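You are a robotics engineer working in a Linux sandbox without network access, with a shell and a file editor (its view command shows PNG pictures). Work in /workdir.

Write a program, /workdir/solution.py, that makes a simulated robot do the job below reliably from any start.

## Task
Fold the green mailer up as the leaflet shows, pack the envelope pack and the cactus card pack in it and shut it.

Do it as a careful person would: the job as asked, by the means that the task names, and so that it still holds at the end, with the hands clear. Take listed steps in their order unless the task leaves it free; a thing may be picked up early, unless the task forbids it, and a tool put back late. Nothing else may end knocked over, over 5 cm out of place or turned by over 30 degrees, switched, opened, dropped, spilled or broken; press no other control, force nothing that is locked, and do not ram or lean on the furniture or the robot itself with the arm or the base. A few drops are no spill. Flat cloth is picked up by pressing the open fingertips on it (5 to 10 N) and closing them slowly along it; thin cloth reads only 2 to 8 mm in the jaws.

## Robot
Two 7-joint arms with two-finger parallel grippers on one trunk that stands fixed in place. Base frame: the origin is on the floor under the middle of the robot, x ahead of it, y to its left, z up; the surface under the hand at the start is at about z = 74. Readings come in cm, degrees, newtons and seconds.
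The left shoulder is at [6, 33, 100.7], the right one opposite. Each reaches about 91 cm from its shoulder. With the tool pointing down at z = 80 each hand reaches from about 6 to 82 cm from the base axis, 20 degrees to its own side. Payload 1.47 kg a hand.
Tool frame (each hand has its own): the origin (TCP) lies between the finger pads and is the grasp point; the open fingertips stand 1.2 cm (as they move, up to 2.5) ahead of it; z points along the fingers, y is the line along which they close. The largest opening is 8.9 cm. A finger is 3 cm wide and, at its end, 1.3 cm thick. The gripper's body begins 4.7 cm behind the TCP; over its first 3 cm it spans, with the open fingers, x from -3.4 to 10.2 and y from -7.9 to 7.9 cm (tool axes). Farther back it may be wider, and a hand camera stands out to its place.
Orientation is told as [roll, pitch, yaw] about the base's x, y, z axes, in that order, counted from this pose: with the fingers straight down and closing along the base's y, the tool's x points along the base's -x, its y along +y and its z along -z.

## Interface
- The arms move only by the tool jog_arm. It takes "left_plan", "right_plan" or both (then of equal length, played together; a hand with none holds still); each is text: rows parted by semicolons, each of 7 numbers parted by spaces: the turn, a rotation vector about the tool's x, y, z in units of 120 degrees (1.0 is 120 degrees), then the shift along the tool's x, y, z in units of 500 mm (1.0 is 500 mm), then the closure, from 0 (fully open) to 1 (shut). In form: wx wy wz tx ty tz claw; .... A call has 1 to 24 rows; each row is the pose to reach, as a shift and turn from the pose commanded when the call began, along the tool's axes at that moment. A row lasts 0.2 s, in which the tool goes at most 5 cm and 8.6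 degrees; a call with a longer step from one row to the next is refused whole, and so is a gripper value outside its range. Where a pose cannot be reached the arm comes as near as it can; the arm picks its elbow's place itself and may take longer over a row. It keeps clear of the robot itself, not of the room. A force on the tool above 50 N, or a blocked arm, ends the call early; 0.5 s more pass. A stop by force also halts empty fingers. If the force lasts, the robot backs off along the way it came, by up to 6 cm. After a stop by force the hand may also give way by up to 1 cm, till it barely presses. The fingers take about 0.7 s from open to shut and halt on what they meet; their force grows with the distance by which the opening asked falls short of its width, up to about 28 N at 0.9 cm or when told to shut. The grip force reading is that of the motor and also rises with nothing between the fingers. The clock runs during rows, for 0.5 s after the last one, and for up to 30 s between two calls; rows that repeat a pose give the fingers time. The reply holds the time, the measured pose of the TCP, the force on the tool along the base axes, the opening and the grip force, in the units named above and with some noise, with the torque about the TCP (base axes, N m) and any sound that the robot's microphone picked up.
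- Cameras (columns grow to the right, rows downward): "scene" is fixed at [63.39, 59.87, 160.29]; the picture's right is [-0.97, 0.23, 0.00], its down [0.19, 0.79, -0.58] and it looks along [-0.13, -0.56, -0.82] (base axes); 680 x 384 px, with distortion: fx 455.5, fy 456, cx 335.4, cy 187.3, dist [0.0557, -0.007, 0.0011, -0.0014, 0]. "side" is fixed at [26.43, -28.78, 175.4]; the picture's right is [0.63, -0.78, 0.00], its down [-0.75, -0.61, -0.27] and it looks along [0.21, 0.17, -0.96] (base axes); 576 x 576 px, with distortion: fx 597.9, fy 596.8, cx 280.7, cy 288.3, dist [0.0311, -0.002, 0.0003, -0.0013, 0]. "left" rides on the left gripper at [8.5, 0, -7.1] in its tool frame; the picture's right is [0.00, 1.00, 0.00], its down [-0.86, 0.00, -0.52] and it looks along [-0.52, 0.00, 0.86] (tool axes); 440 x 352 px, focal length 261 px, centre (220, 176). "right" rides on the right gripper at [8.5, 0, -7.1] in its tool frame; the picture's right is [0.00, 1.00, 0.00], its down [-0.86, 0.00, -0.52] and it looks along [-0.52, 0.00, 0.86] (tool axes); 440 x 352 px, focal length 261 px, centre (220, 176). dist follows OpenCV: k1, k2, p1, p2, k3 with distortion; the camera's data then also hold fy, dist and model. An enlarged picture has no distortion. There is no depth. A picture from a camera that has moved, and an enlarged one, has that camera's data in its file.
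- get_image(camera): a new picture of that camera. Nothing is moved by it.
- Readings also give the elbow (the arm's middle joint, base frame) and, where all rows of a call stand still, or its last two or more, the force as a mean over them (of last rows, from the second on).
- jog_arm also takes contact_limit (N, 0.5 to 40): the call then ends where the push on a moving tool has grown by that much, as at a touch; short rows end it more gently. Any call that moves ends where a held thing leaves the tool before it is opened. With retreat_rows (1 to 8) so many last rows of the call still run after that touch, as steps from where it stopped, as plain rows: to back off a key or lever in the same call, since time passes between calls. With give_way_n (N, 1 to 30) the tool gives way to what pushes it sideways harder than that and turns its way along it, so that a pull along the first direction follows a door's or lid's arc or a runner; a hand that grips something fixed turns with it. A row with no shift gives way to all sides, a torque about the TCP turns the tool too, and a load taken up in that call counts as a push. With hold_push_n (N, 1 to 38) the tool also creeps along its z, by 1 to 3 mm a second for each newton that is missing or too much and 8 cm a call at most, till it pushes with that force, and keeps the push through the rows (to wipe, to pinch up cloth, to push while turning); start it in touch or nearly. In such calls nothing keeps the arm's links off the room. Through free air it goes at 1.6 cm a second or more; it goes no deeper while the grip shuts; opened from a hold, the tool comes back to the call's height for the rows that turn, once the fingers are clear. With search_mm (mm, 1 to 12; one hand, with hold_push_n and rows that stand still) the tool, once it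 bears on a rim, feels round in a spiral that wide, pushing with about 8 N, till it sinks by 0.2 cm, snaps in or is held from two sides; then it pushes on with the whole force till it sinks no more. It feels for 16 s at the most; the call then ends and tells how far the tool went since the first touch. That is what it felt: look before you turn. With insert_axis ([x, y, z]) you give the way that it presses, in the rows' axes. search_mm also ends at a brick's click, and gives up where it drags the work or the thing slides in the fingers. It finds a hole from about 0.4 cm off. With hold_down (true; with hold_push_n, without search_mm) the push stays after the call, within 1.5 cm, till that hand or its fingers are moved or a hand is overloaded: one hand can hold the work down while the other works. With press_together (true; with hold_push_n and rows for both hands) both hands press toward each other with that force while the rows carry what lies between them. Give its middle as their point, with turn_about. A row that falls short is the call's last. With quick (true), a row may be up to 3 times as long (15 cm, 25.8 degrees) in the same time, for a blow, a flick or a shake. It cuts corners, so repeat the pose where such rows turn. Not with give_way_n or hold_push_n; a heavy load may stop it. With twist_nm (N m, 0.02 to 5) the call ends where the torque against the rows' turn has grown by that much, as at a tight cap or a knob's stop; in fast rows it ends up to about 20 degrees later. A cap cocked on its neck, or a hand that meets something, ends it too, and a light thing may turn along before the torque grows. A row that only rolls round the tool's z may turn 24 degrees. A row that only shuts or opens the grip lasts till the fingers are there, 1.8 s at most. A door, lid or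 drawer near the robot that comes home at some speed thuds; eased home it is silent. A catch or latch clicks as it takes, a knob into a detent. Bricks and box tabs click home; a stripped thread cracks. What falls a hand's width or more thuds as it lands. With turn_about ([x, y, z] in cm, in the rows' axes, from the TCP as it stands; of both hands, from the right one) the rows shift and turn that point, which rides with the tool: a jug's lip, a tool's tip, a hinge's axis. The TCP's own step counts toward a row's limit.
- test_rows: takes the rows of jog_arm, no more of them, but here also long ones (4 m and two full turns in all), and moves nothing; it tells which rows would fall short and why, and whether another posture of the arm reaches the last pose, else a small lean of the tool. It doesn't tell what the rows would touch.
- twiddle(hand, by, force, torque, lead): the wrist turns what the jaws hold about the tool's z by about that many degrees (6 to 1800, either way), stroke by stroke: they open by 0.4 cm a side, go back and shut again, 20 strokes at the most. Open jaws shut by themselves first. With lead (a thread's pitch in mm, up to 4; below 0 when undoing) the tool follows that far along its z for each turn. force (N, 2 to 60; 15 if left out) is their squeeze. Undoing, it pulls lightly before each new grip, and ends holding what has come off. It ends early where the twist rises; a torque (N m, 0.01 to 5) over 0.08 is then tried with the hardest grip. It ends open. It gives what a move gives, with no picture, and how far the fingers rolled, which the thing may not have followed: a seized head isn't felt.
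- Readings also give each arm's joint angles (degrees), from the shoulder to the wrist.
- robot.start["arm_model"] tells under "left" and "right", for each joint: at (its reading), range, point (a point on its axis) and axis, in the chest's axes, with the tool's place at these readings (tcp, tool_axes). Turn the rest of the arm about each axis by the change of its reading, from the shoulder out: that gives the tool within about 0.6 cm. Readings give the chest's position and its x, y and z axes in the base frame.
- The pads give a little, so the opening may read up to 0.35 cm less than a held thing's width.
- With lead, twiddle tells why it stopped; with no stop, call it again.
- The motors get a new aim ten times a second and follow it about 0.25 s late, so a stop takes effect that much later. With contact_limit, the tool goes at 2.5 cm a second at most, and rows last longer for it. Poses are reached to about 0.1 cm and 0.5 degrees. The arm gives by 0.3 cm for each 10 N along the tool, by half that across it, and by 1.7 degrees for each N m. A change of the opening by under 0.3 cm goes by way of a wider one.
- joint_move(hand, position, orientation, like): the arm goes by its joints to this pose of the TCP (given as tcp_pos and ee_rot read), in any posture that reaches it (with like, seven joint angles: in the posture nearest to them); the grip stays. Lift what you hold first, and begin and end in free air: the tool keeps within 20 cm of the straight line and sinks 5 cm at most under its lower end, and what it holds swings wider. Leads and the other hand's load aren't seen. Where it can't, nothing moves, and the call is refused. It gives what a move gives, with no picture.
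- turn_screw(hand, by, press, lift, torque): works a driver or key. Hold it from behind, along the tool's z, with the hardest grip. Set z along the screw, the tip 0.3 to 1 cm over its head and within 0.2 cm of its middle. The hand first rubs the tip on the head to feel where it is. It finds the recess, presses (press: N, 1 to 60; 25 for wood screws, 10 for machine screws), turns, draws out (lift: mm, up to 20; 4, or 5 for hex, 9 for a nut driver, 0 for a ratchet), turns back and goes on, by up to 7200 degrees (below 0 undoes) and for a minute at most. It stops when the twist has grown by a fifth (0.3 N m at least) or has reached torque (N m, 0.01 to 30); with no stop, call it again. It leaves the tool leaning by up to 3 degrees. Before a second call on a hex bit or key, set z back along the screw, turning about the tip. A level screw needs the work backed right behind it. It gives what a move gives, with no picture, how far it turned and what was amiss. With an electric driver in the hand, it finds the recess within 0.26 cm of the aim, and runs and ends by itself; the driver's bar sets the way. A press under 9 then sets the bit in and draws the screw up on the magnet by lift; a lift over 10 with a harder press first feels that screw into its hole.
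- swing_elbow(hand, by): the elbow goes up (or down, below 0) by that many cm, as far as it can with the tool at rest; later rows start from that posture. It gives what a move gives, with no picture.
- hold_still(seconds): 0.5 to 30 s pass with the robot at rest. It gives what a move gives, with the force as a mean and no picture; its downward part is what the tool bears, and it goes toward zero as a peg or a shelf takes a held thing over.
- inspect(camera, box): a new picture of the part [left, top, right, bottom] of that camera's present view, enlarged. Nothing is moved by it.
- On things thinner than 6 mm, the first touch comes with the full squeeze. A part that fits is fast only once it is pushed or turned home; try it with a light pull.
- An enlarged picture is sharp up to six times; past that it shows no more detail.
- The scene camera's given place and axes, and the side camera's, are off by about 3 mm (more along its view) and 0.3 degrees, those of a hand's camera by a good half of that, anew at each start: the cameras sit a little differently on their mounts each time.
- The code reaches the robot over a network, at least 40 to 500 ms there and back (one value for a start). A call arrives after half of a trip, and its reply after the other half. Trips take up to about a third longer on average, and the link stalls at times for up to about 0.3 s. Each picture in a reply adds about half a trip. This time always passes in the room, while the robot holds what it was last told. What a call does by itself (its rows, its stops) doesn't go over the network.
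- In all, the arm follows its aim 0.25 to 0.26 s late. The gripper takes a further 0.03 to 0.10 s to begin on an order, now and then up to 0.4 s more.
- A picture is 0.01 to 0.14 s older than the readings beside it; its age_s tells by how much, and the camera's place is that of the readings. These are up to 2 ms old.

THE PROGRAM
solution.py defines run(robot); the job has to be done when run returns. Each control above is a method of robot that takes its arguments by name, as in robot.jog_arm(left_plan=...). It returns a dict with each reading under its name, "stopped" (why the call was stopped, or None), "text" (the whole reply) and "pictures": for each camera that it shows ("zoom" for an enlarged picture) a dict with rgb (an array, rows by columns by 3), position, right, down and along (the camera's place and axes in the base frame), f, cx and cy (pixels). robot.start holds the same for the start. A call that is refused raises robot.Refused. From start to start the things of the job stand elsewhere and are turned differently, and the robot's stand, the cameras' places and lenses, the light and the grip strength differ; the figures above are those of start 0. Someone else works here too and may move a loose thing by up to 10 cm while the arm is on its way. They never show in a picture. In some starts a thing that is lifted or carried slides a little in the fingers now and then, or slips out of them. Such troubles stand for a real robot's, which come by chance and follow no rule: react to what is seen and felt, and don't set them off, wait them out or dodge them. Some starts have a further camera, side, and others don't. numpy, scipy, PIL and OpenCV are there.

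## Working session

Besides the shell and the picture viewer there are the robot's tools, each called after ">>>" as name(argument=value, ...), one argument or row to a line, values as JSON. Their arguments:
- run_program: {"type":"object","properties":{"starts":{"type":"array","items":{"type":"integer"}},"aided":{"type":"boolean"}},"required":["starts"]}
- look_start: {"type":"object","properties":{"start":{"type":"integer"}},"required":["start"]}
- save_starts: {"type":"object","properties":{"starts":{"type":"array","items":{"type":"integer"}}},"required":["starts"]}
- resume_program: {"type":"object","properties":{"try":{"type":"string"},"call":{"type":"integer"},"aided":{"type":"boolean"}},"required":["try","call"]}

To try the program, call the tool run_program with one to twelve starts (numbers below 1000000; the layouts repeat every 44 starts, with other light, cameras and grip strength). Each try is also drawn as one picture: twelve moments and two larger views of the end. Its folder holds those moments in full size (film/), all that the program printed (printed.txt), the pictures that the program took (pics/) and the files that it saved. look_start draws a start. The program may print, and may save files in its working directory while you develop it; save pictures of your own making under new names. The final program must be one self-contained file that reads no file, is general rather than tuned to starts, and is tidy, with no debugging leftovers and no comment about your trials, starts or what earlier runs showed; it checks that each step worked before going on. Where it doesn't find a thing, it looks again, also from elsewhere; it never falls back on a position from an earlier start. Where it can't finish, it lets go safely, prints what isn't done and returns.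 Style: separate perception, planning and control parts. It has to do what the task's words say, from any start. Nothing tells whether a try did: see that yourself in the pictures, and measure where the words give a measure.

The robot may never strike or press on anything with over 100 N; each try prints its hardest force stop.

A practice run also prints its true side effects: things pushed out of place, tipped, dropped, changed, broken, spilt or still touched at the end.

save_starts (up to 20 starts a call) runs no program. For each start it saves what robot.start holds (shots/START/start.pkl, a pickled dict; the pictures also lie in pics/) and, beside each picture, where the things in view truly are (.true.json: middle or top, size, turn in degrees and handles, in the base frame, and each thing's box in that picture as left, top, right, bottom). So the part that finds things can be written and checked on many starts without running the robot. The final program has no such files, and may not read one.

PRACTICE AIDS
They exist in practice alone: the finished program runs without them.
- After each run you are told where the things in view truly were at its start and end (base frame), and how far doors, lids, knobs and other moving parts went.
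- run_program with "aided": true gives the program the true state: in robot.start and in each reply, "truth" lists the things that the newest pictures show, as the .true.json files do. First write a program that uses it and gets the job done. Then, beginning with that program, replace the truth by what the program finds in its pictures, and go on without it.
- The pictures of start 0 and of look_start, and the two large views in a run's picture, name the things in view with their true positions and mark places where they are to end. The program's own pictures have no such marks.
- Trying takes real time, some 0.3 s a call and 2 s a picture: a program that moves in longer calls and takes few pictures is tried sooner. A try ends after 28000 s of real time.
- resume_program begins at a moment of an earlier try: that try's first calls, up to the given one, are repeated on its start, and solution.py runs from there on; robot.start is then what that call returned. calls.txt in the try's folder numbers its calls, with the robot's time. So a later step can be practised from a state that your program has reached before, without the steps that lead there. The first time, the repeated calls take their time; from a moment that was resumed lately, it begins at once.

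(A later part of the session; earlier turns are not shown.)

>>> run_program(
  starts=[59,61,63,49],
  aided=true,
)

```text
start 59: the program ran to its end; ended at 836 s after 364 calls; force stops 0; side effects: none; picture: runs/075_start59/film.png
truly, at the start (base frame, cm): green mailer middle [57.0, 4.7, 74.1], turned -74.0 degrees; envelope pack middle [61.6, -25.7, 74.8], turned 67.0 degrees; green mailer inside top [57.4, 4.8, 74.2], turned -74.0 degrees; cactus card pack middle [49.9, -28.3, 74.9], turned 142.0 degrees; green mailer left front ear middle [45.5, 13.3, 74.1], turned to -0.0 degrees (shut 90.0, open 0.0); green mailer front wall middle [48.5, 2.3, 74.1], turned to 0.0 degrees (shut 90.0, open 0.0); green mailer left outer wall middle [53.6, 16.3, 74.1], turned to -0.0 degrees (shut 90.0, open 0.0); green mailer left wall top middle [52.7, 19.4, 74.1], turned to 0.0 degrees (shut 90.0, open 0.0); green mailer left inner wall middle [51.8, 22.5, 74.1], turned to 0.0 degrees (shut 90.0, open 0.0); green mailer right front ear middle [51.8, -8.7, 74.1], turned to -0.0 degrees (shut 90.0, open 0.0); green mailer left back ear middle [62.2, 18.1, 74.1], turned to 0.0 degrees (shut 90.0, open 0.0); green mailer back wall middle [65.5, 7.2, 74.1], turned to -0.0 degrees (shut 90.0, open 0.0); green mailer right outer wall middle [60.4, -6.9, 74.1], turned to -0.0 degrees (shut 90.0, open 0.0); green mailer right wall top middle [61.3, -10.0, 74.1], turned to 0.0 degrees (shut 90.0, open 0.0); green mailer right back ear middle [68.5, -3.8, 74.1], turned to 0.0 degrees (shut 90.0, open 0.0); green mailer left lid wing middle [71.1, 19.8, 74.1], turned to 0.0 degrees (shut 90.0, open 0.0)
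truly, at the end (base frame, cm): green mailer middle [50.9, 4.5, 74.1], turned -87.0 degrees; envelope pack middle [51.6, 4.6, 75.0], turned -178.0 degrees; green mailer inside top [51.3, 4.6, 74.2], turned -87.0 degrees; cactus card pack middle [51.6, 4.6, 76.7], turned -177.0 degrees; green mailer left wall top middle [50.4, 13.4, 80.1], turned to 89.3 degrees (shut 90.0, open 0.0); green mailer left front ear middle [47.1, 13.2, 77.0], turned to 89.5 degrees (shut 90.0, open 0.0); green mailer left outer wall middle [50.4, 13.6, 77.1], turned to 89.5 degrees (shut 90.0, open 0.0); green mailer left inner wall middle [50.4, 13.1, 77.2], turned to 90.0 degrees (shut 90.0, open 0.0); green mailer left lid wing middle [50.7, 12.3, 77.7], turned to 103.2 degrees (shut 90.0, open 0.0); green mailer left back ear middle [53.7, 13.6, 77.0], turned to 89.5 degrees (shut 90.0, open 0.0)
truly, parts that move: green mailer left front ear turns from 90 (shut) to 0 (open) degrees: -0 at the start, -0 to -0 on the way, -0 at the end; green mailer front wall turns from 90 (shut) to 0 (open) degrees: 0 at the start, 0 to 0 on the way, 0 at the end; green mailer left outer wall turns from 90 (shut) to 0 (open) degrees: -0 at the start, -0 to -0 on the way, 0 at the end; green mailer left wall top turns from 90 (shut) to 0 (open) degrees: 0 at the start, 0 to 0 on the way, -0 at the end; green mailer left inner wall turns from 90 (shut) to 0 (open) degrees: 0 at the start, 0 to 0 on the way, 0 at the end; green mailer right front ear turns from 90 (shut) to 0 (open) degrees: -0 at the start, -0 to -0 on the way, -0 at the end; green mailer left back ear turns from 90 (shut) to 0 (open) degrees: 0 at the start, 0 to 0 on the way, 0 at the end; green mailer back wall turns from 90 (shut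) to 0 (open) degrees: -0 at the start, -0 to -0 on the way, -0 at the end
The mailer is folded, packed and shut.

start 61: the program ran to its end; ended at 997 s after 448 calls; force stops 2, the hardest at 50 N; side effects: none; picture: runs/075_start61/film.png
truly, at the start (base frame, cm): green mailer middle [53.9, 11.3, 74.2], turned -73.0 degrees; envelope pack middle [55.9, -30.8, 74.8], turned 70.0 degrees; green mailer inside top [54.3, 11.5, 74.3], turned -73.0 degrees; cactus card pack middle [41.7, -18.3, 74.9], turned -73.0 degrees; green mailer left outer wall middle [50.4, 22.9, 74.1], turned to 0.4 degrees (shut 90.0, open 0.0); green mailer left wall top middle [49.5, 26.0, 74.1], turned to 0.1 degrees (shut 90.0, open 0.0); green mailer left front ear middle [42.3, 19.8, 74.1], turned to 0.4 degrees (shut 90.0, open 0.0); green mailer left inner wall middle [48.6, 29.1, 74.1], turned to 0.1 degrees (shut 90.0, open 0.0); green mailer left back ear middle [59.0, 24.8, 74.1], turned to 0.0 degrees (shut 90.0, open 0.0); green mailer front wall middle [45.4, 8.8, 74.2], turned to 0.0 degrees (shut 90.0, open 0.0); green mailer back wall middle [62.4, 13.9, 74.2], turned to 0.0 degrees (shut 90.0, open 0.0); green mailer left lid wing middle [67.9, 26.5, 74.2], turned to -0.0 degrees (shut 90.0, open 0.0); green mailer lid middle [70.7, 16.4, 74.3], turned to -0.0 degrees (shut 90.0, open 0.0); green mailer right front ear middle [48.8, -2.1, 74.3], turned to -0.0 degrees (shut 90.0, open 0.0); green mailer right outer wall middle [57.3, -0.3, 74.3], turned to -0.1 degrees (shut 90.0, open 0.0); green mailer right back ear middle [65.5, 2.9, 74.4], turned to -0.0 degrees (shut 90.0, open 0.0)
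truly, at the end (base frame, cm): green mailer middle [50.8, 4.4, 74.1], turned -88.0 degrees; envelope pack middle [51.6, 4.6, 75.0], turned -180.0 degrees; green mailer inside top [51.2, 4.4, 74.2], turned -88.0 degrees; cactus card pack middle [51.7, 4.6, 76.7], turned 0.0 degrees; green mailer left wall top middle [50.5, 13.3, 80.1], turned to 88.3 degrees (shut 90.0, open 0.0); green mailer left front ear middle [47.2, 13.2, 77.0], turned to 89.5 degrees (shut 90.0, open 0.0); green mailer left outer wall middle [50.5, 13.5, 77.1], turned to 89.5 degrees (shut 90.0, open 0.0); green mailer left inner wall middle [50.5, 13.0, 77.2], turned to 91.1 degrees (shut 90.0, open 0.0); green mailer left lid wing middle [50.8, 12.2, 77.7], turned to 103.2 degrees (shut 90.0, open 0.0); tea towel middle [50.5, -59.8, 74.1]; green mailer left back ear middle [53.9, 13.4, 77.1], turned to 89.5 degrees (shut 90.0, open 0.0)
truly, parts that move: green mailer left outer wall turns from 90 (shut) to 0 (open) degrees: 0.4 at the start, 0.4 to 0.6 on the way, 0.6 at the end; green mailer left wall top turns from 90 (shut) to 0 (open) degrees: 0.1 at the start, 0.1 to 0.1 on the way, 0.1 at the end; green mailer left front ear turns from 90 (shut) to 0 (open) degrees: 0.4 at the start, 0.4 to 0.5 on the way, 0.5 at the end; green mailer left inner wall turns from 90 (shut) to 0 (open) degrees: 0.1 at the start, 0.1 to 0.1 on the way, 0.1 at the end; green mailer left back ear turns from 90 (shut) to 0 (open) degrees: 0 at the start, 0 to 0 on the way, 0 at the end; green mailer front wall turns from 90 (shut) to 0 (open) degrees: 0 at the start, 0 to 0.2 on the way, 0.2 at the end; green mailer back wall turns from 90 (shut) to 0 (open) degrees: 0 at the start, 0 to 0 on the way,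 0 at the end; green mailer left lid wing turns from 90 (shut) to 0 (open) degrees: -0 at the start, -0 to -0 on the way, -0 at the end
The mailer is folded, packed and shut.

start 63: the program ran to its end; ended at 771 s after 395 calls; force stops 0; side effects: none; picture: runs/075_start63/film.png
truly, at the start (base frame, cm): green mailer middle [41.2, 26.7, 74.1], turned -107.0 degrees; envelope pack middle [49.5, -3.7, 74.8], turned -171.0 degrees; green mailer inside top [41.6, 26.6, 74.2], turned -107.0 degrees; cactus card pack middle [49.2, -16.5, 74.9], turned -76.0 degrees; green mailer left wall top middle [45.7, 41.3, 74.1], turned to 0.0 degrees (shut 90.0, open 0.0); green mailer left inner wall middle [46.6, 44.4, 74.1], turned to 0.0 degrees (shut 90.0, open 0.0); green mailer left outer wall middle [44.7, 38.2, 74.1], turned to -0.0 degrees (shut 90.0, open 0.0); green mailer right inner wall middle [35.8, 9.0, 74.1], turned to 0.0 degrees (shut 90.0, open 0.0); green mailer left back ear middle [52.9, 35.1, 74.1], turned to 0.0 degrees (shut 90.0, open 0.0); green mailer left front ear middle [36.2, 40.1, 74.1], turned to -0.0 degrees (shut 90.0, open 0.0); green mailer right wall top middle [36.8, 12.0, 74.1], turned to 0.0 degrees (shut 90.0, open 0.0); green mailer right back ear middle [46.2, 13.2, 74.1], turned to 0.0 degrees (shut 90.0, open 0.0); green mailer right outer wall middle [37.7, 15.1, 74.1], turned to -0.0 degrees (shut 90.0, open 0.0); green mailer back wall middle [49.7, 24.1, 74.1], turned to -0.0 degrees (shut 90.0, open 0.0); green mailer front wall middle [32.8, 29.2, 74.1], turned to 0.0 degrees (shut 90.0, open 0.0); green mailer left lid wing middle [61.3, 31.5, 74.1], turned to 0.0 degrees (shut 90.0,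 open 0.0)
truly, at the end (base frame, cm): green mailer middle [50.6, 4.2, 74.1], turned -87.0 degrees; envelope pack middle [51.2, 4.4, 75.0], turned 2.0 degrees; green mailer inside top [51.0, 4.2, 74.2], turned -87.0 degrees; cactus card pack middle [51.1, 4.4, 76.7], turned 2.0 degrees; tea towel middle [50.5, -49.8, 74.1]; green mailer left wall top middle [50.1, 13.0, 80.1], turned to 88.7 degrees (shut 90.0, open 0.0); green mailer left front ear middle [46.8, 12.8, 77.0], turned to 89.5 degrees (shut 90.0, open 0.0); green mailer left outer wall middle [50.1, 13.3, 77.1], turned to 89.5 degrees (shut 90.0, open 0.0); green mailer left inner wall middle [50.1, 12.8, 77.2], turned to 90.6 degrees (shut 90.0, open 0.0); green mailer left lid wing middle [50.6, 11.9, 77.7], turned to 103.2 degrees (shut 90.0, open 0.0); green mailer left back ear middle [53.6, 13.2, 77.1], turned to 89.5 degrees (shut 90.0, open 0.0)
truly, parts that move: green mailer left wall top turns from 90 (shut) to 0 (open) degrees: 0 at the start, 0 to 0 on the way, -0 at the end; green mailer left inner wall turns from 90 (shut) to 0 (open) degrees: 0 at the start, 0 to 0 on the way, 0 at the end; green mailer left outer wall turns from 90 (shut) to 0 (open) degrees: -0 at the start, -0 to -0 on the way, -0 at the end; green mailer right inner wall turns from 90 (shut) to 0 (open) degrees: 0 at the start, 0 to 0 on the way, 0 at the end; green mailer left back ear turns from 90 (shut) to 0 (open) degrees: 0 at the start, 0 to 0 on the way, 0 at the end; green mailer left front ear turns from 90 (shut) to 0 (open) degrees: -0 at the start, -0 to -0 on the way, -0 at the end; green mailer right wall top turns from 90 (shut) to 0 (open) degrees: 0 at the start, 0 to 0 on the way, -0 at the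 end; green mailer right back ear turns from 90 (shut) to 0 (open) degrees: 0 at the start, 0 to 0 on the way, 0 at the end
The mailer is folded, packed and shut.

start 49: the program ran to its end; ended at 1992 s after 779 calls; force stops 4, the hardest at 51 N; side effects: none; picture: runs/075_start49/film.png
truly, at the start (base frame, cm): green mailer middle [58.9, 26.1, 74.2], turned -134.0 degrees; envelope pack middle [62.0, -6.3, 74.8], turned -111.0 degrees; green mailer inside top [59.2, 25.8, 74.3], turned -134.0 degrees; cactus card pack middle [48.4, -17.4, 74.9], turned -145.0 degrees; green mailer right front ear middle [44.7, 23.8, 74.1], turned to 0.3 degrees (shut 90.0, open 0.0); green mailer right inner wall middle [46.2, 12.7, 74.1], turned to 0.0 degrees (shut 90.0, open 0.0); green mailer right wall top middle [48.3, 15.0, 74.1], turned to 0.0 degrees (shut 90.0, open 0.0); green mailer right outer wall middle [50.6, 17.3, 74.1], turned to 0.2 degrees (shut 90.0, open 0.0); green mailer front wall middle [52.5, 32.1, 74.2], turned to 0.0 degrees (shut 90.0, open 0.0); green mailer right back ear middle [57.3, 11.8, 74.2], turned to -0.0 degrees (shut 90.0, open 0.0); green mailer right lid wing middle [64.5, 6.2, 74.2], turned to -0.0 degrees (shut 90.0, open 0.0); green mailer left front ear middle [60.5, 40.3, 74.2], turned to -0.0 degrees (shut 90.0, open 0.0); green mailer back wall middle [65.3, 20.0, 74.2], turned to 0.2 degrees (shut 90.0, open 0.0); green mailer left outer wall middle [67.2, 34.8, 74.3], turned to -0.0 degrees (shut 90.0, open 0.0); green mailer lid middle [71.7, 13.9, 74.3], turned to -0.1 degrees (shut 90.0, open 0.0); mailer leaflet middle [85.7, -4.9, 87.3], turned -96.0 degrees
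truly, at the end (base frame, cm): green mailer middle [48.6, 3.8, 74.1], turned -86.0 degrees; envelope pack middle [48.9, 4.2, 75.0], turned 4.0 degrees; cactus card pack middle [48.5, 4.1, 76.7], turned 5.0 degrees; green mailer left wall top middle [47.9, 12.7, 80.1], turned to 87.5 degrees (shut 90.0, open 0.0); green mailer left front ear middle [44.6, 12.4, 77.0], turned to 89.5 degrees (shut 90.0, open 0.0); green mailer left outer wall middle [47.9, 12.9, 77.1], turned to 89.5 degrees (shut 90.0, open 0.0); green mailer left inner wall middle [47.9, 12.4, 77.2], turned to 91.8 degrees (shut 90.0, open 0.0); green mailer left lid wing middle [48.3, 11.5, 77.7], turned to 103.2 degrees (shut 90.0, open 0.0); green mailer left back ear middle [51.3, 12.9, 77.1], turned to 89.5 degrees (shut 90.0, open 0.0); tea towel middle [60.5, -49.8, 74.1]; green mailer right wall top middle [49.2, -5.0, 80.1], turned to 89.1 degrees (shut 90.0, open 0.0); green mailer right front ear middle [45.9, -5.3, 77.0], turned to 89.5 degrees (shut 90.0, open 0.0)
truly, parts that move: green mailer right front ear turns from 90 (shut) to 0 (open) degrees: 0.3 at the start, 0.3 to 0.4 on the way, 0.4 at the end; green mailer right inner wall turns from 90 (shut) to 0 (open) degrees: 0 at the start, 0 to 0 on the way, 0 at the end; green mailer right wall top turns from 90 (shut) to 0 (open) degrees: 0 at the start, 0 to 0.1 on the way, 0.1 at the end; green mailer right outer wall turns from 90 (shut) to 0 (open) degrees: 0.2 at the start, 0.2 to 0.4 on the way, 0.4 at the end; green mailer front wall turns from 90 (shut) to 0 (open) degrees: 0 at the start, 0 to 0 on the way, 0 at the end; green mailer right back ear turns from 90 (shut) to 0 (open) degrees: -0 at the start, -0 to 0.3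 on the way, 0.3 at the end; green mailer right lid wing turns from 90 (shut) to 0 (open) degrees: -0 at the start, -0 to -0 on the way, -0 at the end; green mailer left front ear turns from 90 (shut) to 0 (open) degrees: -0 at the start, -0 to -0 on the way, -0 at the end
The mailer is folded, packed and shut.
```

```bash
cd /workdir; for s in 59 61 63 49; do echo == $s; grep -E "^!!!!|MOVED|REFUSED|50 N|force|left the tool" runs/075_start$s/log.txt | cut -c1-210 | head -14; grep -E "^####" runs/075_start$s/log.txt | awk '{printf "%s:%s ", $2, $NF}'; echo; grep -o "ML([^)]*)" runs/075_start$s/log.txt | sed -n '1p;$p' | tr '\n' ' '; echo; done
```

```text
== 59
37 76s slide:1429 L(-1.0,9.0,0.3)w8.9F(0,1,2)q26,22,-9,128,6,30,75 GM(46.4,11.2,74.1|-39) stopped in row 6 (left hand): the held thing left the tool; the commanded pose is now the measured one
39 81s slide:1430 L(-1.5,8.7,1.1)w8.8F(2,0,3)q32,16,-14,137,8,28,95 stopped in row 2 (left hand): the held thing left the tool; the commanded pose is now the measured one
69 148s raise_bac:1522 R(1.8,-6.4,1.9)w6.0q42,25,-6,123,71,29,65 fw=30 stopped in row 3 (right hand): the held thing left the tool; the commanded pose is now the measured one
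83 195s raise_bac:1530 R(2.0,-3.3,3.6)w6.0F(2,-1,0)q44,26,-5,119,66,28,74 stopped in row 3 (right hand): the held thing left the tool; the commanded pose is now the measured one
0:t=0 1:t=12 2:t=48 3:t=112 4:t=209 5:t=283 6:t=327 7:t=486 8:t=566 9:t=628 10:t=708 11:t=826 
ML(81.9,-25.8,87.3|-95) ML(81.9,-25.8,87.3|-95) 
== 61
66 133s slide:1430 L(-1.3,8.9,0.8)w8.9q25,6,-13,151,4,24,93 stopped in row 2 (left hand): the held thing left the tool; the commanded pose is now the measured one
97 202s raise_bac:1522 R(1.8,-5.8,1.7)w5.9q42,25,5,124,72,20,70 GM(40.0,15.0,75.7|-1/16) fw=23 bw=4 lid=1 stopped in row 3 (right hand): the held thing left the tool; the commanded pose is now the measured one
132 289s raise_fro:1544 R(-5.8,-3.3,2.5)w0.0F(-0,-1,4)q57,20,2,129,43,15,109 lfe=-13 fw=144 rfe=-13 stopped in row 5 (left hand): the force on the tool passed its limit at 50 N (the readings are from after the 
!!!! both:1046 < go:1049 < raise_front_wall:1544 Failed('the right arm was stopped: stopped in row 5 (left hand): the force on the tool passed its limit at 50 N (the readings are from after the stop); the comma
160 347s raise_fro:1544 L(9.6,1.9,0.4)w8.9F(-0,1,2)q19,22,0,126,-16,34,-68 R(-5.8,-3.3,2.1)w0.0F(-0,-1,4)q67,27,-6,121,36,14,129 lfe=-23 fw=148 rfe=-23 stopped in row 6 (left hand): the force on the tool passed
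!!!! both:1046 < go:1049 < raise_front_wall:1544 Failed('the right arm was stopped: stopped in row 6 (left hand): the force on the tool passed its limit at 50 N (the readings are from after the stop); the comma
314 711s latch:1680 R(8.6,-1.6,3.9)w1.2g0q104,33,-61,137,42,14,12 GM(50.3,2.8,74.1|-92) lbe=75 riw=106 rwt=73 stopped in row 3 (right hand): the held thing left the tool; the commanded pose is now the measured 
0:t=0 1:t=12 2:t=69 3:t=164 4:t=261 4:t=316 4:t=375 5:t=448 6:t=493 7:t=646 8:t=726 9:t=788 10:t=869 11:t=988 
ML(77.9,-17.1,87.3|-93) ML(77.9,-17.1,87.3|-93) 
== 63
63 103s slide:1430 L(-6.1,15.4,1.3)w8.9q7,22,-16,127,11,32,33 stopped in row 2 (left hand): the held thing left the tool; the commanded pose is now the measured one
75 125s slide:1429 L(-0.3,9.2,0.2)w8.9F(1,-1,3)q2,8,-7,151,3,21,51 GM(37.5,28.9,74.1|-35) stopped in row 3 (left hand): the held thing left the tool; the commanded pose is now the measured one
78 132s slide:1430 L(-0.3,9.4,1.1)w8.9q7,1,-11,157,1,22,90 stopped in row 2 (left hand): the held thing left the tool; the commanded pose is now the measured one
97 171s raise_bac:1522 R(1.8,-6.6,1.9)w6.0q30,37,28,116,31,5,113 fw=26 stopped in row 3 (right hand): the held thing left the tool; the commanded pose is now the measured one
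111 213s raise_bac:1530 R(2.1,-3.3,3.2)w6.0F(1,-0,4)q38,38,21,109,29,9,118 stopped in row 3 (right hand): the held thing left the tool; the commanded pose is now the measured one
0:t=0 1:t=9 2:t=74 3:t=138 4:t=225 5:t=289 6:t=329 7:t=467 8:t=535 9:t=589 10:t=658 11:t=764 
ML(79.0,-10.5,87.3|-88) ML(79.0,-10.5,87.3|-88) 
== 49
52 96s draw:1445 L(11.0,3.6,0.2)w0.0q22,8,-1,147,1,22,95 GM(47.6,29.6,74.2|-132) stopped in row 16 (left hand): the force on the tool passed its limit at 50 N (the readings are from after the
224 732s slide:1429 L(-0.7,6.2,0.3)w8.9F(-0,-2,5)q17,24,-9,125,6,32,5 GM(49.1,30.8,74.1|-136) stopped in row 8 (left hand): the force on the tool passed its limit at 50 N (the readings are from after the 
245 781s slide:1429 L(-1.9,5.0,0.2)w8.8F(-1,-0,2)q15,26,-11,122,8,33,10 GM(50.8,32.5,74.1|-137) stopped in row 3 (left hand): the held thing left the tool; the commanded pose is now the measured one
269 834s slide:1430 L(-2.9,12.7,1.1)w8.9F(-1,0,3)q5,46,-11,86,11,49,6 stopped in row 2 (left hand): the held thing left the tool; the commanded pose is now the measured one
388 1127s push_off:1469 L(7.0,9.4,0.2)w0.0F(-6,8,36)q16,28,-2,117,2,32,87 R(-8.7,27.0,2.2)w0.2F(42,-20,15)q21,100,55,25,-31,4,-30 stopped in row 3 (right hand): the force on the tool passed its limit at 51 N (t
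423 1200s slide:1429 L(-1.3,16.6,0.1)w8.9F(0,-1,3)q12,34,-7,107,6,38,-21 GM(47.7,36.7,74.1|-126) stopped in row 3 (left hand): the force on the tool passed its limit at 50 N (the readings are from after the 
438 1231s slide:1430 L(-3.6,15.5,1.0)w8.9q5,40,-15,98,14,44,16 stopped in row 2 (left hand): the held thing left the tool; the commanded pose is now the measured one
452 1260s slide:1430 L(-0.9,8.8,1.2)w8.9q10,21,-16,128,10,32,57 stopped in row 2 (left hand): the held thing left the tool; the commanded pose is now the measured one
464 1285s slide:1430 L(-0.4,9.7,1.2)w8.9F(0,-1,2)q7,14,-9,139,5,27,94 stopped in row 2 (left hand): the held thing left the tool; the commanded pose is now the measured one
483 1328s raise_bac:1522 R(1.6,-6.9,1.9)w6.0q24,45,25,99,22,19,109 fw=23 stopped in row 3 (right hand): the held thing left the tool; the commanded pose is now the measured one
497 1372s raise_bac:1530 R(1.4,-3.8,3.9)w5.9F(1,-1,2)q29,45,22,93,21,22,114 stopped in row 3 (right hand): the held thing left the tool; the commanded pose is now the measured one
0:t=0 1:t=10 2:t=66 3:t=1292 4:t=1387 5:t=1458 6:t=1502 7:t=1654 8:t=1729 9:t=1789 10:t=1867 11:t=1983 
ML(85.7,-4.9,87.3|-96) ML(89.2,-5.7,87.3|-93) 
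```

```bash
cd /workdir && sed -n '/#### 2/,/#### 3/p' runs/075_start49/log.txt | grep -E "pinch|stand|slide:1429|push_home|push_asi|draw" | cut -c1-190; echo; sed -n '/#### 4/,/#### 5/p' runs/075_start61/log.txt | cut -c1-170
```

```text
  * stand err(-0.22,0.21|-0.1) 85.5,-4.7|-96
  * pinch t=69 way 168 depth 6.5 middle 6.8 hold [11.1  3.7] dist 24
50 88s draw:1445 L(11.1,3.4,0.2)w0.0F(-5,10,29) GM(56.3,26.8,74.2|-133) 
51 92s draw:1445 L(11.1,3.3,0.1)w0.0F(-5,12,28) GM(51.8,28.3,74.2|-132) 
52 96s draw:1445 L(11.0,3.6,0.2)w0.0q22,8,-1,147,1,22,95 GM(47.6,29.6,74.2|-132) stopped in row 16 (left hand): the force on the tool passed its limit at 50 N (the readings are from after th
  * stand err(-10.58,4.73|2.1) 75.1,-0.2|-94
  * pinch t=103 way 178 depth 6.3 middle 6.6 hold [10.8  9.3] dist 20
  * stand err(-0.46,0.21|0.4) 78.6,0.3|-92
  * pinch t=444 way 172 depth 4.3 middle 5.6 hold [6.3 8.7] dist 19
144 455s push_asid:1491 L(-11.0,24.0,3.1)w0.0 GM(47.5,25.4,74.2|-128/1) ML(79.1,-2.8,87.3|-91) llw=7 
145 456s push_asid:1492 L(-11.1,19.9,5.5)w0.0 
  * stand err(-0.51,0.36|0.6) 78.6,-2.4|-90
  * pinch t=462 way 174 depth 4.4 middle 5.6 hold [6.3 8.7] dist 19
  * stand err(-0.57,0.25|0.2) 84.9,-2.6|-83
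  * pinch t=708 way 177 depth 0.5 middle 2.3 hold [6.3 9.9] dist 22
223 729s slide:1429 L(-1.5,5.4,0.2)w8.9F(-1,4,10) GM(49.2,31.6,74.1|-137) 
224 732s slide:1429 L(-0.7,6.2,0.3)w8.9F(-0,-2,5)q17,24,-9,125,6,32,5 GM(49.1,30.8,74.1|-136) stopped in row 8 (left hand): the force on the tool passed its limit at 50 N (the readings are f
  * stand err(-0.80,0.83|1.1) 84.7,-2.1|-82
  * pinch t=738 way 170 depth 0.5 middle 1.4 hold [5.9 9.9] dist 22
232 749s push_asid:1491 L(-10.9,27.7,3.1)w0.0 GM(49.1,29.4,74.2|-137/1) ML(85.8,-4.1,87.3|-80) 
233 750s push_asid:1492 L(-9.7,23.7,5.2)w0.0 
  * stand err(-0.52,0.15|-0.2) 85.3,-4.0|-80
  * pinch t=756 way 176 depth 0.3 middle 1.1 hold [ 6.1 13.8] dist 19
243 774s slide:1429 L(-2.1,6.5,0.2)w8.9F(-2,5,9) GM(49.5,32.1,74.1|-137) 
244 780s slide:1429 L(-1.9,4.8,0.1)w8.9F(1,-6,13) GM(49.8,32.8,74.1|-137) 
245 781s slide:1429 L(-1.9,5.0,0.2)w8.8F(-1,-0,2)q15,26,-11,122,8,33,10 GM(50.8,32.5,74.1|-137) stopped in row 3 (left hand): the held thing left the tool; the commanded pose is now the meas
246 783s slide:1429 L(-3.0,4.6,0.1)w8.9F(5,2,10) GM(52.6,34.0,74.1|-139) 
  * stand err(1.50,3.26|-3.4) 87.3,-0.8|-83
  * pinch t=789 way 169 depth 0.5 middle 1.2 hold [6.7 9.9] dist 22
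252 794s push_asid:1490 L(-11.9,24.5,21.3)w8.9 ML(87.7,-1.0,87.3|-83) 
254 799s push_asid:1491 L(-11.3,27.8,3.2)w0.0 GM(52.9,31.0,74.2|-140/1) ML(87.8,-4.2,87.3|-83) 
255 801s push_asid:1492 L(-9.8,23.8,5.2)w0.0 
  * stand err(-0.40,0.29|0.1) 87.4,-3.9|-83
  * pinch t=806 way 173 depth 0.5 middle 1.1 hold [ 6.1 13.8] dist 19
266 826s slide:1429 L(-0.6,15.3,0.3)w8.9F(-1,2,6) GM(56.0,40.3,74.2|-142/1) 
267 831s slide:1429 L(-0.6,14.1,0.1)w8.9F(3,-3,9) GM(57.2,44.8,74.1|-141) 
268 833s slide:1429 L(-2.7,13.3,0.3)w8.9F(2,2,5) GM(58.7,45.5,74.1|-142) 
  * stand err(2.08,12.45|-7.1) 89.9,8.2|-90
  * pinch t=842 way -178 depth 0.8 middle 1.4 hold [10.3 15.6] dist 21
275 847s push_asid:1490 L(-11.5,24.7,21.2)w8.9 ML(90.3,8.1,87.3|-90) 
277 855s push_asid:1491 L(-11.0,27.9,3.4)w0.0 GM(58.1,38.7,74.2|-142/1) ML(90.1,1.4,87.3|-89) 
278 859s push_asid:1491 L(-11.1,27.8,3.3)w0.0 GM(58.4,33.1,74.2|-143/1) ML(90.1,-4.4,87.3|-89) 
279 861s push_asid:1492 L(-10.1,23.8,5.3)w0.0 
  * stand err(-0.49,0.12|-0.4) 89.6,-4.3|-89
  * pinch t=866 way 163 depth 0.9 middle 1.2 hold [5.9 9.9] dist 22
290 886s slide:1429 L(-1.3,5.5,0.2)w8.9F(-1,4,10) GM(57.9,38.0,74.1|-144) 
291 890s slide:1429 L(-1.3,5.2,0.2)w8.9F(5,1,12) GM(58.3,38.5,74.1|-144) 
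  * stand err(-1.41,5.12|-1.8) 88.7,0.7|-91
  * pinch t=896 way 161 depth 1.0 middle 1.3 hold [5.9 9.9] dist 21
297 900s push_asid:1490 L(-11.7,24.5,21.3)w8.9 ML(88.9,0.4,87.3|-91) 
299 907s push_asid:1491 L(-11.1,27.6,3.2)w0.0 GM(57.5,33.0,74.2|-143/1) ML(89.1,-4.5,87.3|-89) 
300 908s push_asid:1492 L(-10.0,23.6,5.2)w0.0 
  * stand err(-0.43,0.16|-0.8) 88.7,-4.3|-90
  * pinch t=914 way 162 depth 1.0 middle 1.4 hold [5.9 9.9] dist 22
311 934s slide:1429 L(-1.2,5.6,0.2)w8.9F(-1,5,9) GM(57.9,38.5,74.1|-144) 
312 938s slide:1429 L(-1.2,5.4,0.2)w8.9F(5,2,10) 
  * stand err(-1.11,5.28|-3.0) 88.0,0.8|-92
  * pinch t=944 way 160 depth 1.0 middle 1.4 hold [5.5 9.5] dist 22
318 949s push_asid:1490 L(-11.8,24.5,21.3)w8.9 ML(88.4,0.6,87.3|-92) 
320 955s push_asid:1491 L(-11.1,27.6,3.1)w0.0 GM(57.1,33.2,74.3|-143/2) ML(88.6,-4.3,87.4|-90/1) 
321 957s push_asid:1492 L(-10.0,23.5,5.1)w0.0 
  * stand err(-0.53,0.28|-0.1) 88.0,-4.0|-90
  * pinch t=963 way 162 depth 1.1 middle 1.3 hold [5.5 9.9] dist 21
333 980s draw:1445 L(5.9,9.4,0.2)w0.0F(-6,9,27) GM(55.9,33.6,74.1|-142) 
334 983s draw:1445 L(5.8,9.4,0.3)w0.0F(-5,9,28) GM(53.0,34.5,74.1|-142) 
335 986s draw:1445 L(5.8,9.5,0.2)w0.0F(-6,9,27) GM(50.0,35.5,74.1|-142) 
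  * stand err(-7.62,3.82|2.6) 80.9,-0.5|-87
  * pinch t=994 way 173 depth 1.0 middle 1.4 hold [10.8  9.3] dist 25
341 999s push_asid:1490 L(-11.3,24.5,21.4)w8.9 ML(81.4,-0.7,87.3|-87) 
343 1004s push_asid:1491 L(-10.4,27.6,3.1)w0.0F(-2,-0,1) GM(48.2,32.5,74.3|-140/1) ML(81.8,-3.5,87.4|-86/1) 
344 1006s push_asid:1492 L(-9.4,23.6,5.2)w0.0 
  * stand err(-0.40,0.13|-0.5) 81.2,-3.4|-86
  * pinch t=1012 way 174 depth 0.9 middle 1.3 hold [10.8  9.3] dist 25
353 1029s push_home:1501 R(-4.4,29.9,2.0)w0.0F(1,-0,2) GM(57.6,32.5,74.3|-145/1) ML(87.9,-6.3,87.3|-91) 
354 1030s push_home:1502 R(-0.9,27.4,2.0)w0.0 
  * stand err(-0.39,0.20|0.2) 87.4,-6.0|-91
  * pinch t=1040 way 161 depth 1.1 middle 1.3 hold [6.7 9.9] dist 22
  * stand err(-0.35,0.14|-0.2) 88.9,-5.6|-93
  * pinch t=1146 way 171 depth 0.1 middle 1.7 hold [ 6.1 14.2] dist 19
408 1165s draw:1445 L(6.3,14.3,0.1)w0.0F(-6,9,28) GM(56.8,33.0,74.1|-144) 
409 1168s draw:1445 L(6.4,14.1,0.1)w0.0F(-7,8,28) GM(53.6,34.1,74.1|-144) 
410 1172s draw:1445 L(6.3,13.9,0.2)w0.0F(-7,8,28) GM(50.3,35.1,74.1|-144) 
  * stand err(-0.52,0.26|-0.2) 88.7,-5.4|-93
422 1198s slide:1429 L(-1.6,16.6,0.3)w8.9F(-1,4,9) GM(48.5,36.9,74.1|-127) 
423 1200s slide:1429 L(-1.3,16.6,0.1)w8.9F(0,-1,3)q12,34,-7,107,6,38,-21 GM(47.7,36.7,74.1|-126) stopped in row 3 (left hand): the force on the tool passed its limit at 50 N (the readings ar
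  * stand err(-0.32,0.11|-0.1) 88.9,-5.6|-93
436 1226s slide:1429 L(-2.3,16.4,0.1)w8.9F(3,2,10) GM(48.5,38.2,74.1|-104) 
437 1230s slide:1429 L(-3.3,15.6,0.0)w8.9F(3,-1,10) GM(49.1,37.5,74.1|-90) 
  * stand err(-0.39,0.28|0.0) 88.8,-5.4|-93
450 1256s slide:1429 L(-0.8,8.8,0.2)w8.9F(2,2,9) GM(47.7,34.7,74.1|-53) 
451 1259s slide:1429 L(-0.7,8.7,0.0)w8.9F(0,-2,9) GM(48.8,30.3,74.1|-31) 
  * stand err(-0.29,0.19|-0.2) 88.9,-5.5|-93
463 1284s slide:1429 L(-0.4,9.6,0.0)w8.9F(-2,-4,9) GM(48.8,25.0,74.1|0) 
  * stand err(-0.30,0.18|-0.2) 88.9,-5.5|-93

#### 4 raising the front wall call 120 t=261
  * confirm call 125  err(0.06,0.18|-0.5)
126 278s raise_fro:1541 L(9.6,2.1,0.6)w8.9 
130 285s raise_fro:1542 L(9.6,2.1,0.3)w8.9F(-4,3,16) R(-6.0,-11.6,0.9)w0.0 fw=33 
131 288s raise_fro:1543 L(9.6,2.1,0.3)w8.9F(-3,4,16) R(-5.8,-3.4,2.8)w0.0F(-0,-4,2) lfe=-3 fw=140 rfe=-3 
132 289s raise_fro:1544 R(-5.8,-3.3,2.5)w0.0F(-0,-1,4)q57,20,2,129,43,15,109 lfe=-13 fw=144 rfe=-13 stopped in row 5 (left hand): the force on the tool passed its limit a
!!!! both:1046 < go:1049 < raise_front_wall:1544 Failed('the right arm was stopped: stopped in row 5 (left hand): the force on the tool passed its limit at 50 N (the read
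133 291s hands_off:1326 L(9.7,1.7,0.5)w8.9 R(-5.8,-3.3,2.5)w0.0F(-0,-1,3) 
134 293s hands_off:1327 L(9.6,0.8,8.3)w8.9 
135 294s hands_off:1326 R(-5.5,-7.8,2.2)w2.0 GM(41.2,19.0,74.1|-11) lfe=-5 fw=87 bw=69 rfe=-5 
136 296s hands_off:1327 R(-5.2,-10.8,9.8)w2.0 fw=83 
  * fit call 148 v2 s2 err(-0.07,-0.00|0.2) q0.005 back 69/69 lid -0/-0 fron 85/83 lfe -3/-5 rfe -5/-5 
#### 4 raising the front wall call 148 t=316
  * confirm call 153  err(-0.07,-0.00|0.2)
154 336s raise_fro:1541 L(9.4,2.0,0.4)w8.9 
158 342s raise_fro:1542 L(9.5,2.1,0.4)w8.9F(-6,2,16) R(-6.1,-11.7,0.9)w0.0 
159 345s raise_fro:1543 L(9.6,2.1,0.4)w8.9F(-5,3,16) R(-6.0,-3.6,2.6)w0.0F(-1,-2,1) fw=138 
160 347s raise_fro:1544 L(9.6,1.9,0.4)w8.9F(-0,1,2)q19,22,0,126,-16,34,-68 R(-5.8,-3.3,2.1)w0.0F(-0,-1,4)q67,27,-6,121,36,14,129 lfe=-23 fw=148 rfe=-23 stopped in row 6 (
!!!! both:1046 < go:1049 < raise_front_wall:1544 Failed('the right arm was stopped: stopped in row 6 (left hand): the force on the tool passed its limit at 50 N (the read
161 348s hands_off:1326 L(9.6,1.9,0.4)w8.9 R(-5.8,-3.3,2.1)w0.0F(-0,-1,4) 
162 350s hands_off:1327 L(9.6,0.7,8.4)w8.9 R(-5.8,-3.3,2.1)w0.0F(-1,-1,3) lfe=-20 rfe=-20 
163 352s hands_off:1326 R(-6.8,-3.6,2.0)w2.0F(-0,0,3) GM(42.3,19.4,74.1|-12) 
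164 354s hands_off:1327 R(-5.9,-9.0,9.4)w2.0 GM(42.8,21.1,74.1|-18) lfe=-9 fw=86 rfe=-9 
165 356s hands_off:1330 R(-6.2,-9.0,23.7)w2.0q72,-0,-15,118,12,43,150 right hand out of reach, approached as far as the arm can: row 4 (row 4: the arm would meet the othe
  * fit call 176 v2 s2 err(0.03,-0.04|0.2) q0.006 back 69/68 lid -0/-0 fron 86/86 lfe -5/-9 rfe -9/-9 
#### 4 raising the front wall call 176 t=375
  * confirm call 181  err(0.03,-0.04|0.2)
182 394s raise_fro:1541 L(9.6,1.9,0.4)w8.9 
186 400s raise_fro:1542 L(9.8,2.0,0.3)w8.9F(-6,-1,16) R(-5.9,-11.8,0.9)w0.0 
187 403s raise_fro:1543 L(9.8,2.0,0.3)w8.9F(-5,-0,16) R(-5.8,-3.6,2.6)w0.0F(1,-2,2) fw=140 
188 407s raise_fro:1544 L(9.8,1.9,0.3)w8.9F(-2,1,14) R(-5.9,-3.0,1.5)w0.0F(-1,-6,9) lfe=-45 fw=155 rfe=-45 
189 432s raise_fro:1545 L(9.8,1.9,0.3)w8.9F(-2,1,14) R(-5.9,-3.0,1.4)w0.0F(0,-1,4) lfe=-57 rfe=-57 
190 435s raise_fro:1546 L(9.8,1.9,0.3)w8.9F(-2,-0,14) R(-5.9,-14.3,4.0)w0.0 lfe=-31 fw=94 rfe=-31 
191 436s raise_fro:1548 L(9.5,1.9,11.5)w8.9 
  * fit call 199 v2 s2 err(-0.00,0.08|-0.3) q0.004 back 68/68 lid -0/-0 fron 97/94 lfe -31/-31 rfe -33/-31 
#### 5 turning the mailer to the robot call 199 t=448
```

```bash
cd /workdir && grep -E "pinch|stand|slide:|push_home|push_asi|draw|!!!|####" runs/067_start56/log.txt | cut -c1-150 | tail -50; echo; sed -n '/#### 2/,/#### 3/p' runs/064_start48/log.txt | grep -E "pinch|stand|slide:|push_home|push_asi|draw|!!!" | cut -c1-130
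```

```text
  * stand (79.9,0.3|-85) 79.9,0.3|-85
  * pinch t=107 way 175 depth 7.4 middle 4.8 hold [11.5  3.7] dist 22
  * stand err(0.22,0.08|-0.3) 82.6,1.3|-86
  * pinch t=411 way 170 depth 4.5 middle 4.3 hold [6.7 7.9] dist 19
132 416s push_asid:1382 L(-5.5,25.0,21.3)w8.9 GM(48.9,30.6,74.2|-114/1) 
134 421s push_asid:1383 L(-3.7,27.2,3.3)w0.0 GM(49.2,27.9,74.3|-114/1) ML(82.9,-1.2,87.3|-85) 
135 423s push_asid:1384 L(-4.3,22.9,5.4)w0.0 
  * stand err(0.13,-0.08|-0.5) 83.0,-1.3|-86
  * pinch t=430 way 178 depth 5.0 middle 4.3 hold [10.8  8.1] dist 20
  * stand err(0.09,-0.06|0.3) 82.6,-2.6|-98
  * pinch t=566 way 166 depth 1.1 middle 2.0 hold [2.7 9.1] dist 19
190 585s draw:1338 L(2.8,9.3,0.2)w0.0F(-3,10,25) 
191 587s draw:1338 L(2.9,9.4,0.2)w0.0F(-3,10,28) GM(47.4,28.8,74.1|-114) 
192 589s draw:1338 L(2.8,9.2,0.1)w0.0F(-2,11,28) GM(45.6,29.0,74.1|-114) 
  * stand err(-4.26,1.60|3.2) 78.2,-0.9|-95
  * pinch t=597 way 165 depth 1.2 middle 2.2 hold [1.9 9.1] dist 19
  * stand err(0.05,0.01|-0.7) 88.1,3.7|-71
  * pinch t=704 way -179 depth 0.8 middle 0.2 hold [5.9 9.9] dist 20
239 715s push_asid:1383 L(-5.8,30.2,3.2)w0.0F(-1,-1,2) GM(47.2,26.0,74.2|-116/1) ML(89.3,-1.1,87.3|-72) 
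240 718s push_asid:1384 L(-5.3,26.0,5.3)w0.0 
  * stand err(0.13,-0.22|-0.1) 89.4,-1.3|-72
  * pinch t=723 way 180 depth 0.5 middle 0.3 hold [6.7 9.5] dist 21
253 742s draw:1338 L(6.9,9.8,0.0)w0.0F(-3,7,24) 
254 744s draw:1338 L(6.9,9.8,0.1)w0.0F(-3,11,29) GM(46.6,25.9,74.1|-116) 
255 746s draw:1338 L(6.9,9.9,0.2)w0.0F(-3,10,28) GM(45.5,26.1,74.1|-116) 
  * stand err(-2.51,0.73|1.2) 86.8,-0.4|-71
  * pinch t=753 way -179 depth 0.6 middle 0.2 hold [6.7 9.9] dist 21
  * stand err(0.07,-0.17|-0.1) 89.5,0.2|-72
294 837s slide:1320 L(0.0,9.3,0.2)w8.9 
297 846s slide:1322 L(-0.7,9.2,0.2)w8.9F(4,-4,10) GM(49.5,29.6,74.1|-103) 
298 847s slide:1323 L(-0.7,8.9,2.5)w8.9 
  * stand err(1.34,0.24|-4.3) 90.7,0.6|-76
  * pinch t=852 way -176 depth 0.0 middle 0.0 hold [11.9  3.7] dist 26
310 870s draw:1338 L(12.2,4.1,0.1)w0.0F(-2,10,24) 
311 872s draw:1338 L(12.1,3.9,0.0)w0.0F(-1,11,28) GM(48.0,29.8,74.1|-103) 
312 873s draw:1338 L(12.1,4.0,0.2)w0.0F(-1,-1,2)q16,16,4,135,-3,26,98 GM(47.1,30.0,74.1|-103) stopped in row 4 (left hand): the force on the tool pass
  * stand err(1.45,0.33|-4.4) 90.8,0.7|-76
320 891s slide:1320 L(0.1,9.1,0.3)w8.9 
323 900s slide:1322 L(-0.1,9.2,-0.1)w8.9F(1,-4,11) GM(62.2,36.4,74.1|-83) 
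324 905s slide:1322 L(-0.8,8.5,0.0)w8.9F(-3,3,9) GM(63.0,36.0,74.1|-52) 
325 907s slide:1322 L(-1.3,8.1,0.2)w8.9F(2,2,10) GM(62.7,34.8,74.1|-49) 
326 908s slide:1323 L(-1.4,8.2,1.3)w8.9q2,44,-13,88,13,49,40 stopped in row 2 (left hand): the held thing left the tool; the commanded pose is now the
327 910s slide:1323 L(-1.1,8.2,2.7)w8.9 
  * stand err(1.50,-0.18|-4.8) 90.9,0.2|-77
  * pinch t=916 way 175 depth 0.1 middle 0.0 hold [10.8 -9.3] dist 14
  * stand err(0.13,-0.20|0.5) 92.2,-0.1|-80
365 990s slide:1320 L(0.4,9.1,0.1)w8.8 
369 1001s slide:1322 L(-0.5,9.2,0.0)w8.9F(3,1,10) GM(54.3,30.7,74.1|-20) 
!!!! g:1727 < _call:1068 < move:936 < slide:1322 < lay_out_blank:1311 TimeoutError('dev time limit')
CRASH g:1727 < _call:1068 < move:936 < slide:1322 < lay_out_blank:1311 < g:1794 < attempt:1208 < run:1689 < run:1805 TimeoutError('dev time limit')

  * stand err(0.02,-0.52|0.1) 73.4,-17.3|-91
  * pinch t=79 way 165 depth 17.3 middle 8.8 hold [11.6 -9.3] dist 26
61 95s draw:1323 L(11.9,-9.2,0.0)w0.0F(-3,11,27) GM(49.5,8.4,74.2|-117/1) 
62 99s draw:1323 L(11.9,-9.3,0.2)w0.0F(-2,12,27) GM(45.1,9.6,74.2|-116/1) 
63 102s draw:1323 L(12.1,-9.2,0.2)w0.0F(-3,13,27) GM(40.6,10.7,74.2|-115/1) 
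  * stand err(0.67,-0.09|-1.1) 62.7,-12.4|-89
  * pinch t=109 way 171 depth 15.9 middle 9.4 hold [12.  -8.1] dist 26
71 119s push_asid:1368 L(-5.5,15.9,3.2)w0.0 GM(39.6,8.5,74.2|-114/1) ML(62.2,-14.6,87.3|-86) 
72 121s push_asid:1369 L(-6.4,11.8,5.4)w0.0 
  * stand err(0.04,-0.08|-0.6) 62.2,-14.7|-87
  * pinch t=126 way 169 depth 17.2 middle 8.9 hold [11.2 -8.1] dist 25
  * stand err(-0.20,-0.26|0.4) 64.6,-14.0|-86
  * pinch t=623 way 170 depth 15.1 middle 8.5 hold [10.8 -8.5] dist 27
  * stand err(-0.04,-0.08|0.6) 67.1,-13.2|-85
  * pinch t=1089 way 175 depth 12.7 middle 7.7 hold [10.8 -8.9] dist 29
306 1101s push_asid:1368 L(-6.8,19.0,3.2)w0.0 GM(39.4,4.8,74.2|-108/1) ML(67.5,-16.2,87.3|-85) 
307 1102s push_asid:1369 L(-7.9,14.9,5.3)w0.0 
  * stand err(0.11,-0.14|0.4) 67.6,-16.3|-85
  * pinch t=1108 way 171 depth 12.8 middle 7.7 hold [10.8 -9.3] dist 29
  * stand err(-0.03,-0.23|-0.2) 70.0,-16.1|-85
  * pinch t=1565 way 175 depth 10.1 middle 7.1 hold [10.8 -9.3] dist 32
  * stand err(0.02,-0.25|0.0) 72.5,-16.2|-87
  * pinch t=1943 way 177 depth 7.6 middle 7.4 hold [10.8 -9.3] dist 34
  * stand err(-0.13,-0.14|0.1) 73.7,-15.9|-88
  * pinch t=2083 way 176 depth 6.2 middle 7.6 hold [10.8 -9.3] dist 35
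  * stand err(-0.11,-0.34|0.0) 74.4,-16.0|-90
  * pinch t=2307 way 178 depth 4.4 middle 7.7 hold [10.8 -9.3] dist 37
  * stand err(-0.11,-0.19|0.1) 74.8,-15.1|-90
  * pinch t=2942 way 178 depth 3.4 middle 7.8 hold [10.8 -9.3] dist 37
  * stand err(-0.03,-0.37|-0.0) 74.9,-14.4|-90
  * pinch t=3580 way -178 depth 2.3 middle 8.1 hold [10.8 -9.3] dist 38
910 3590s push_asid:1368 L(-10.3,29.6,3.1)w0.0 GM(38.2,-0.3,74.2|-99) ML(75.0,-16.9,87.3|-89) 
911 3592s push_asid:1369 L(-12.2,25.9,5.3)w0.0 
  * stand err(-0.08,-0.26|-0.3) 74.9,-17.2|-89
  * pinch t=3597 way 163 depth 2.4 middle 8.2 hold [-11.2  -9.3] dist 38
!!!! g:1712 < _call:1054 < move:922 < both:937 < go:942 < fly:995 < pin:1312 < draw:1321 < lay_out_blank:1290 TimeoutError('dev ti
CRASH g:1712 < _call:1054 < move:922 < both:937 < go:942 < fly:995 < pin:1312 < draw:1321 < lay_out_blank:1290 < g:1779 < attempt:
```

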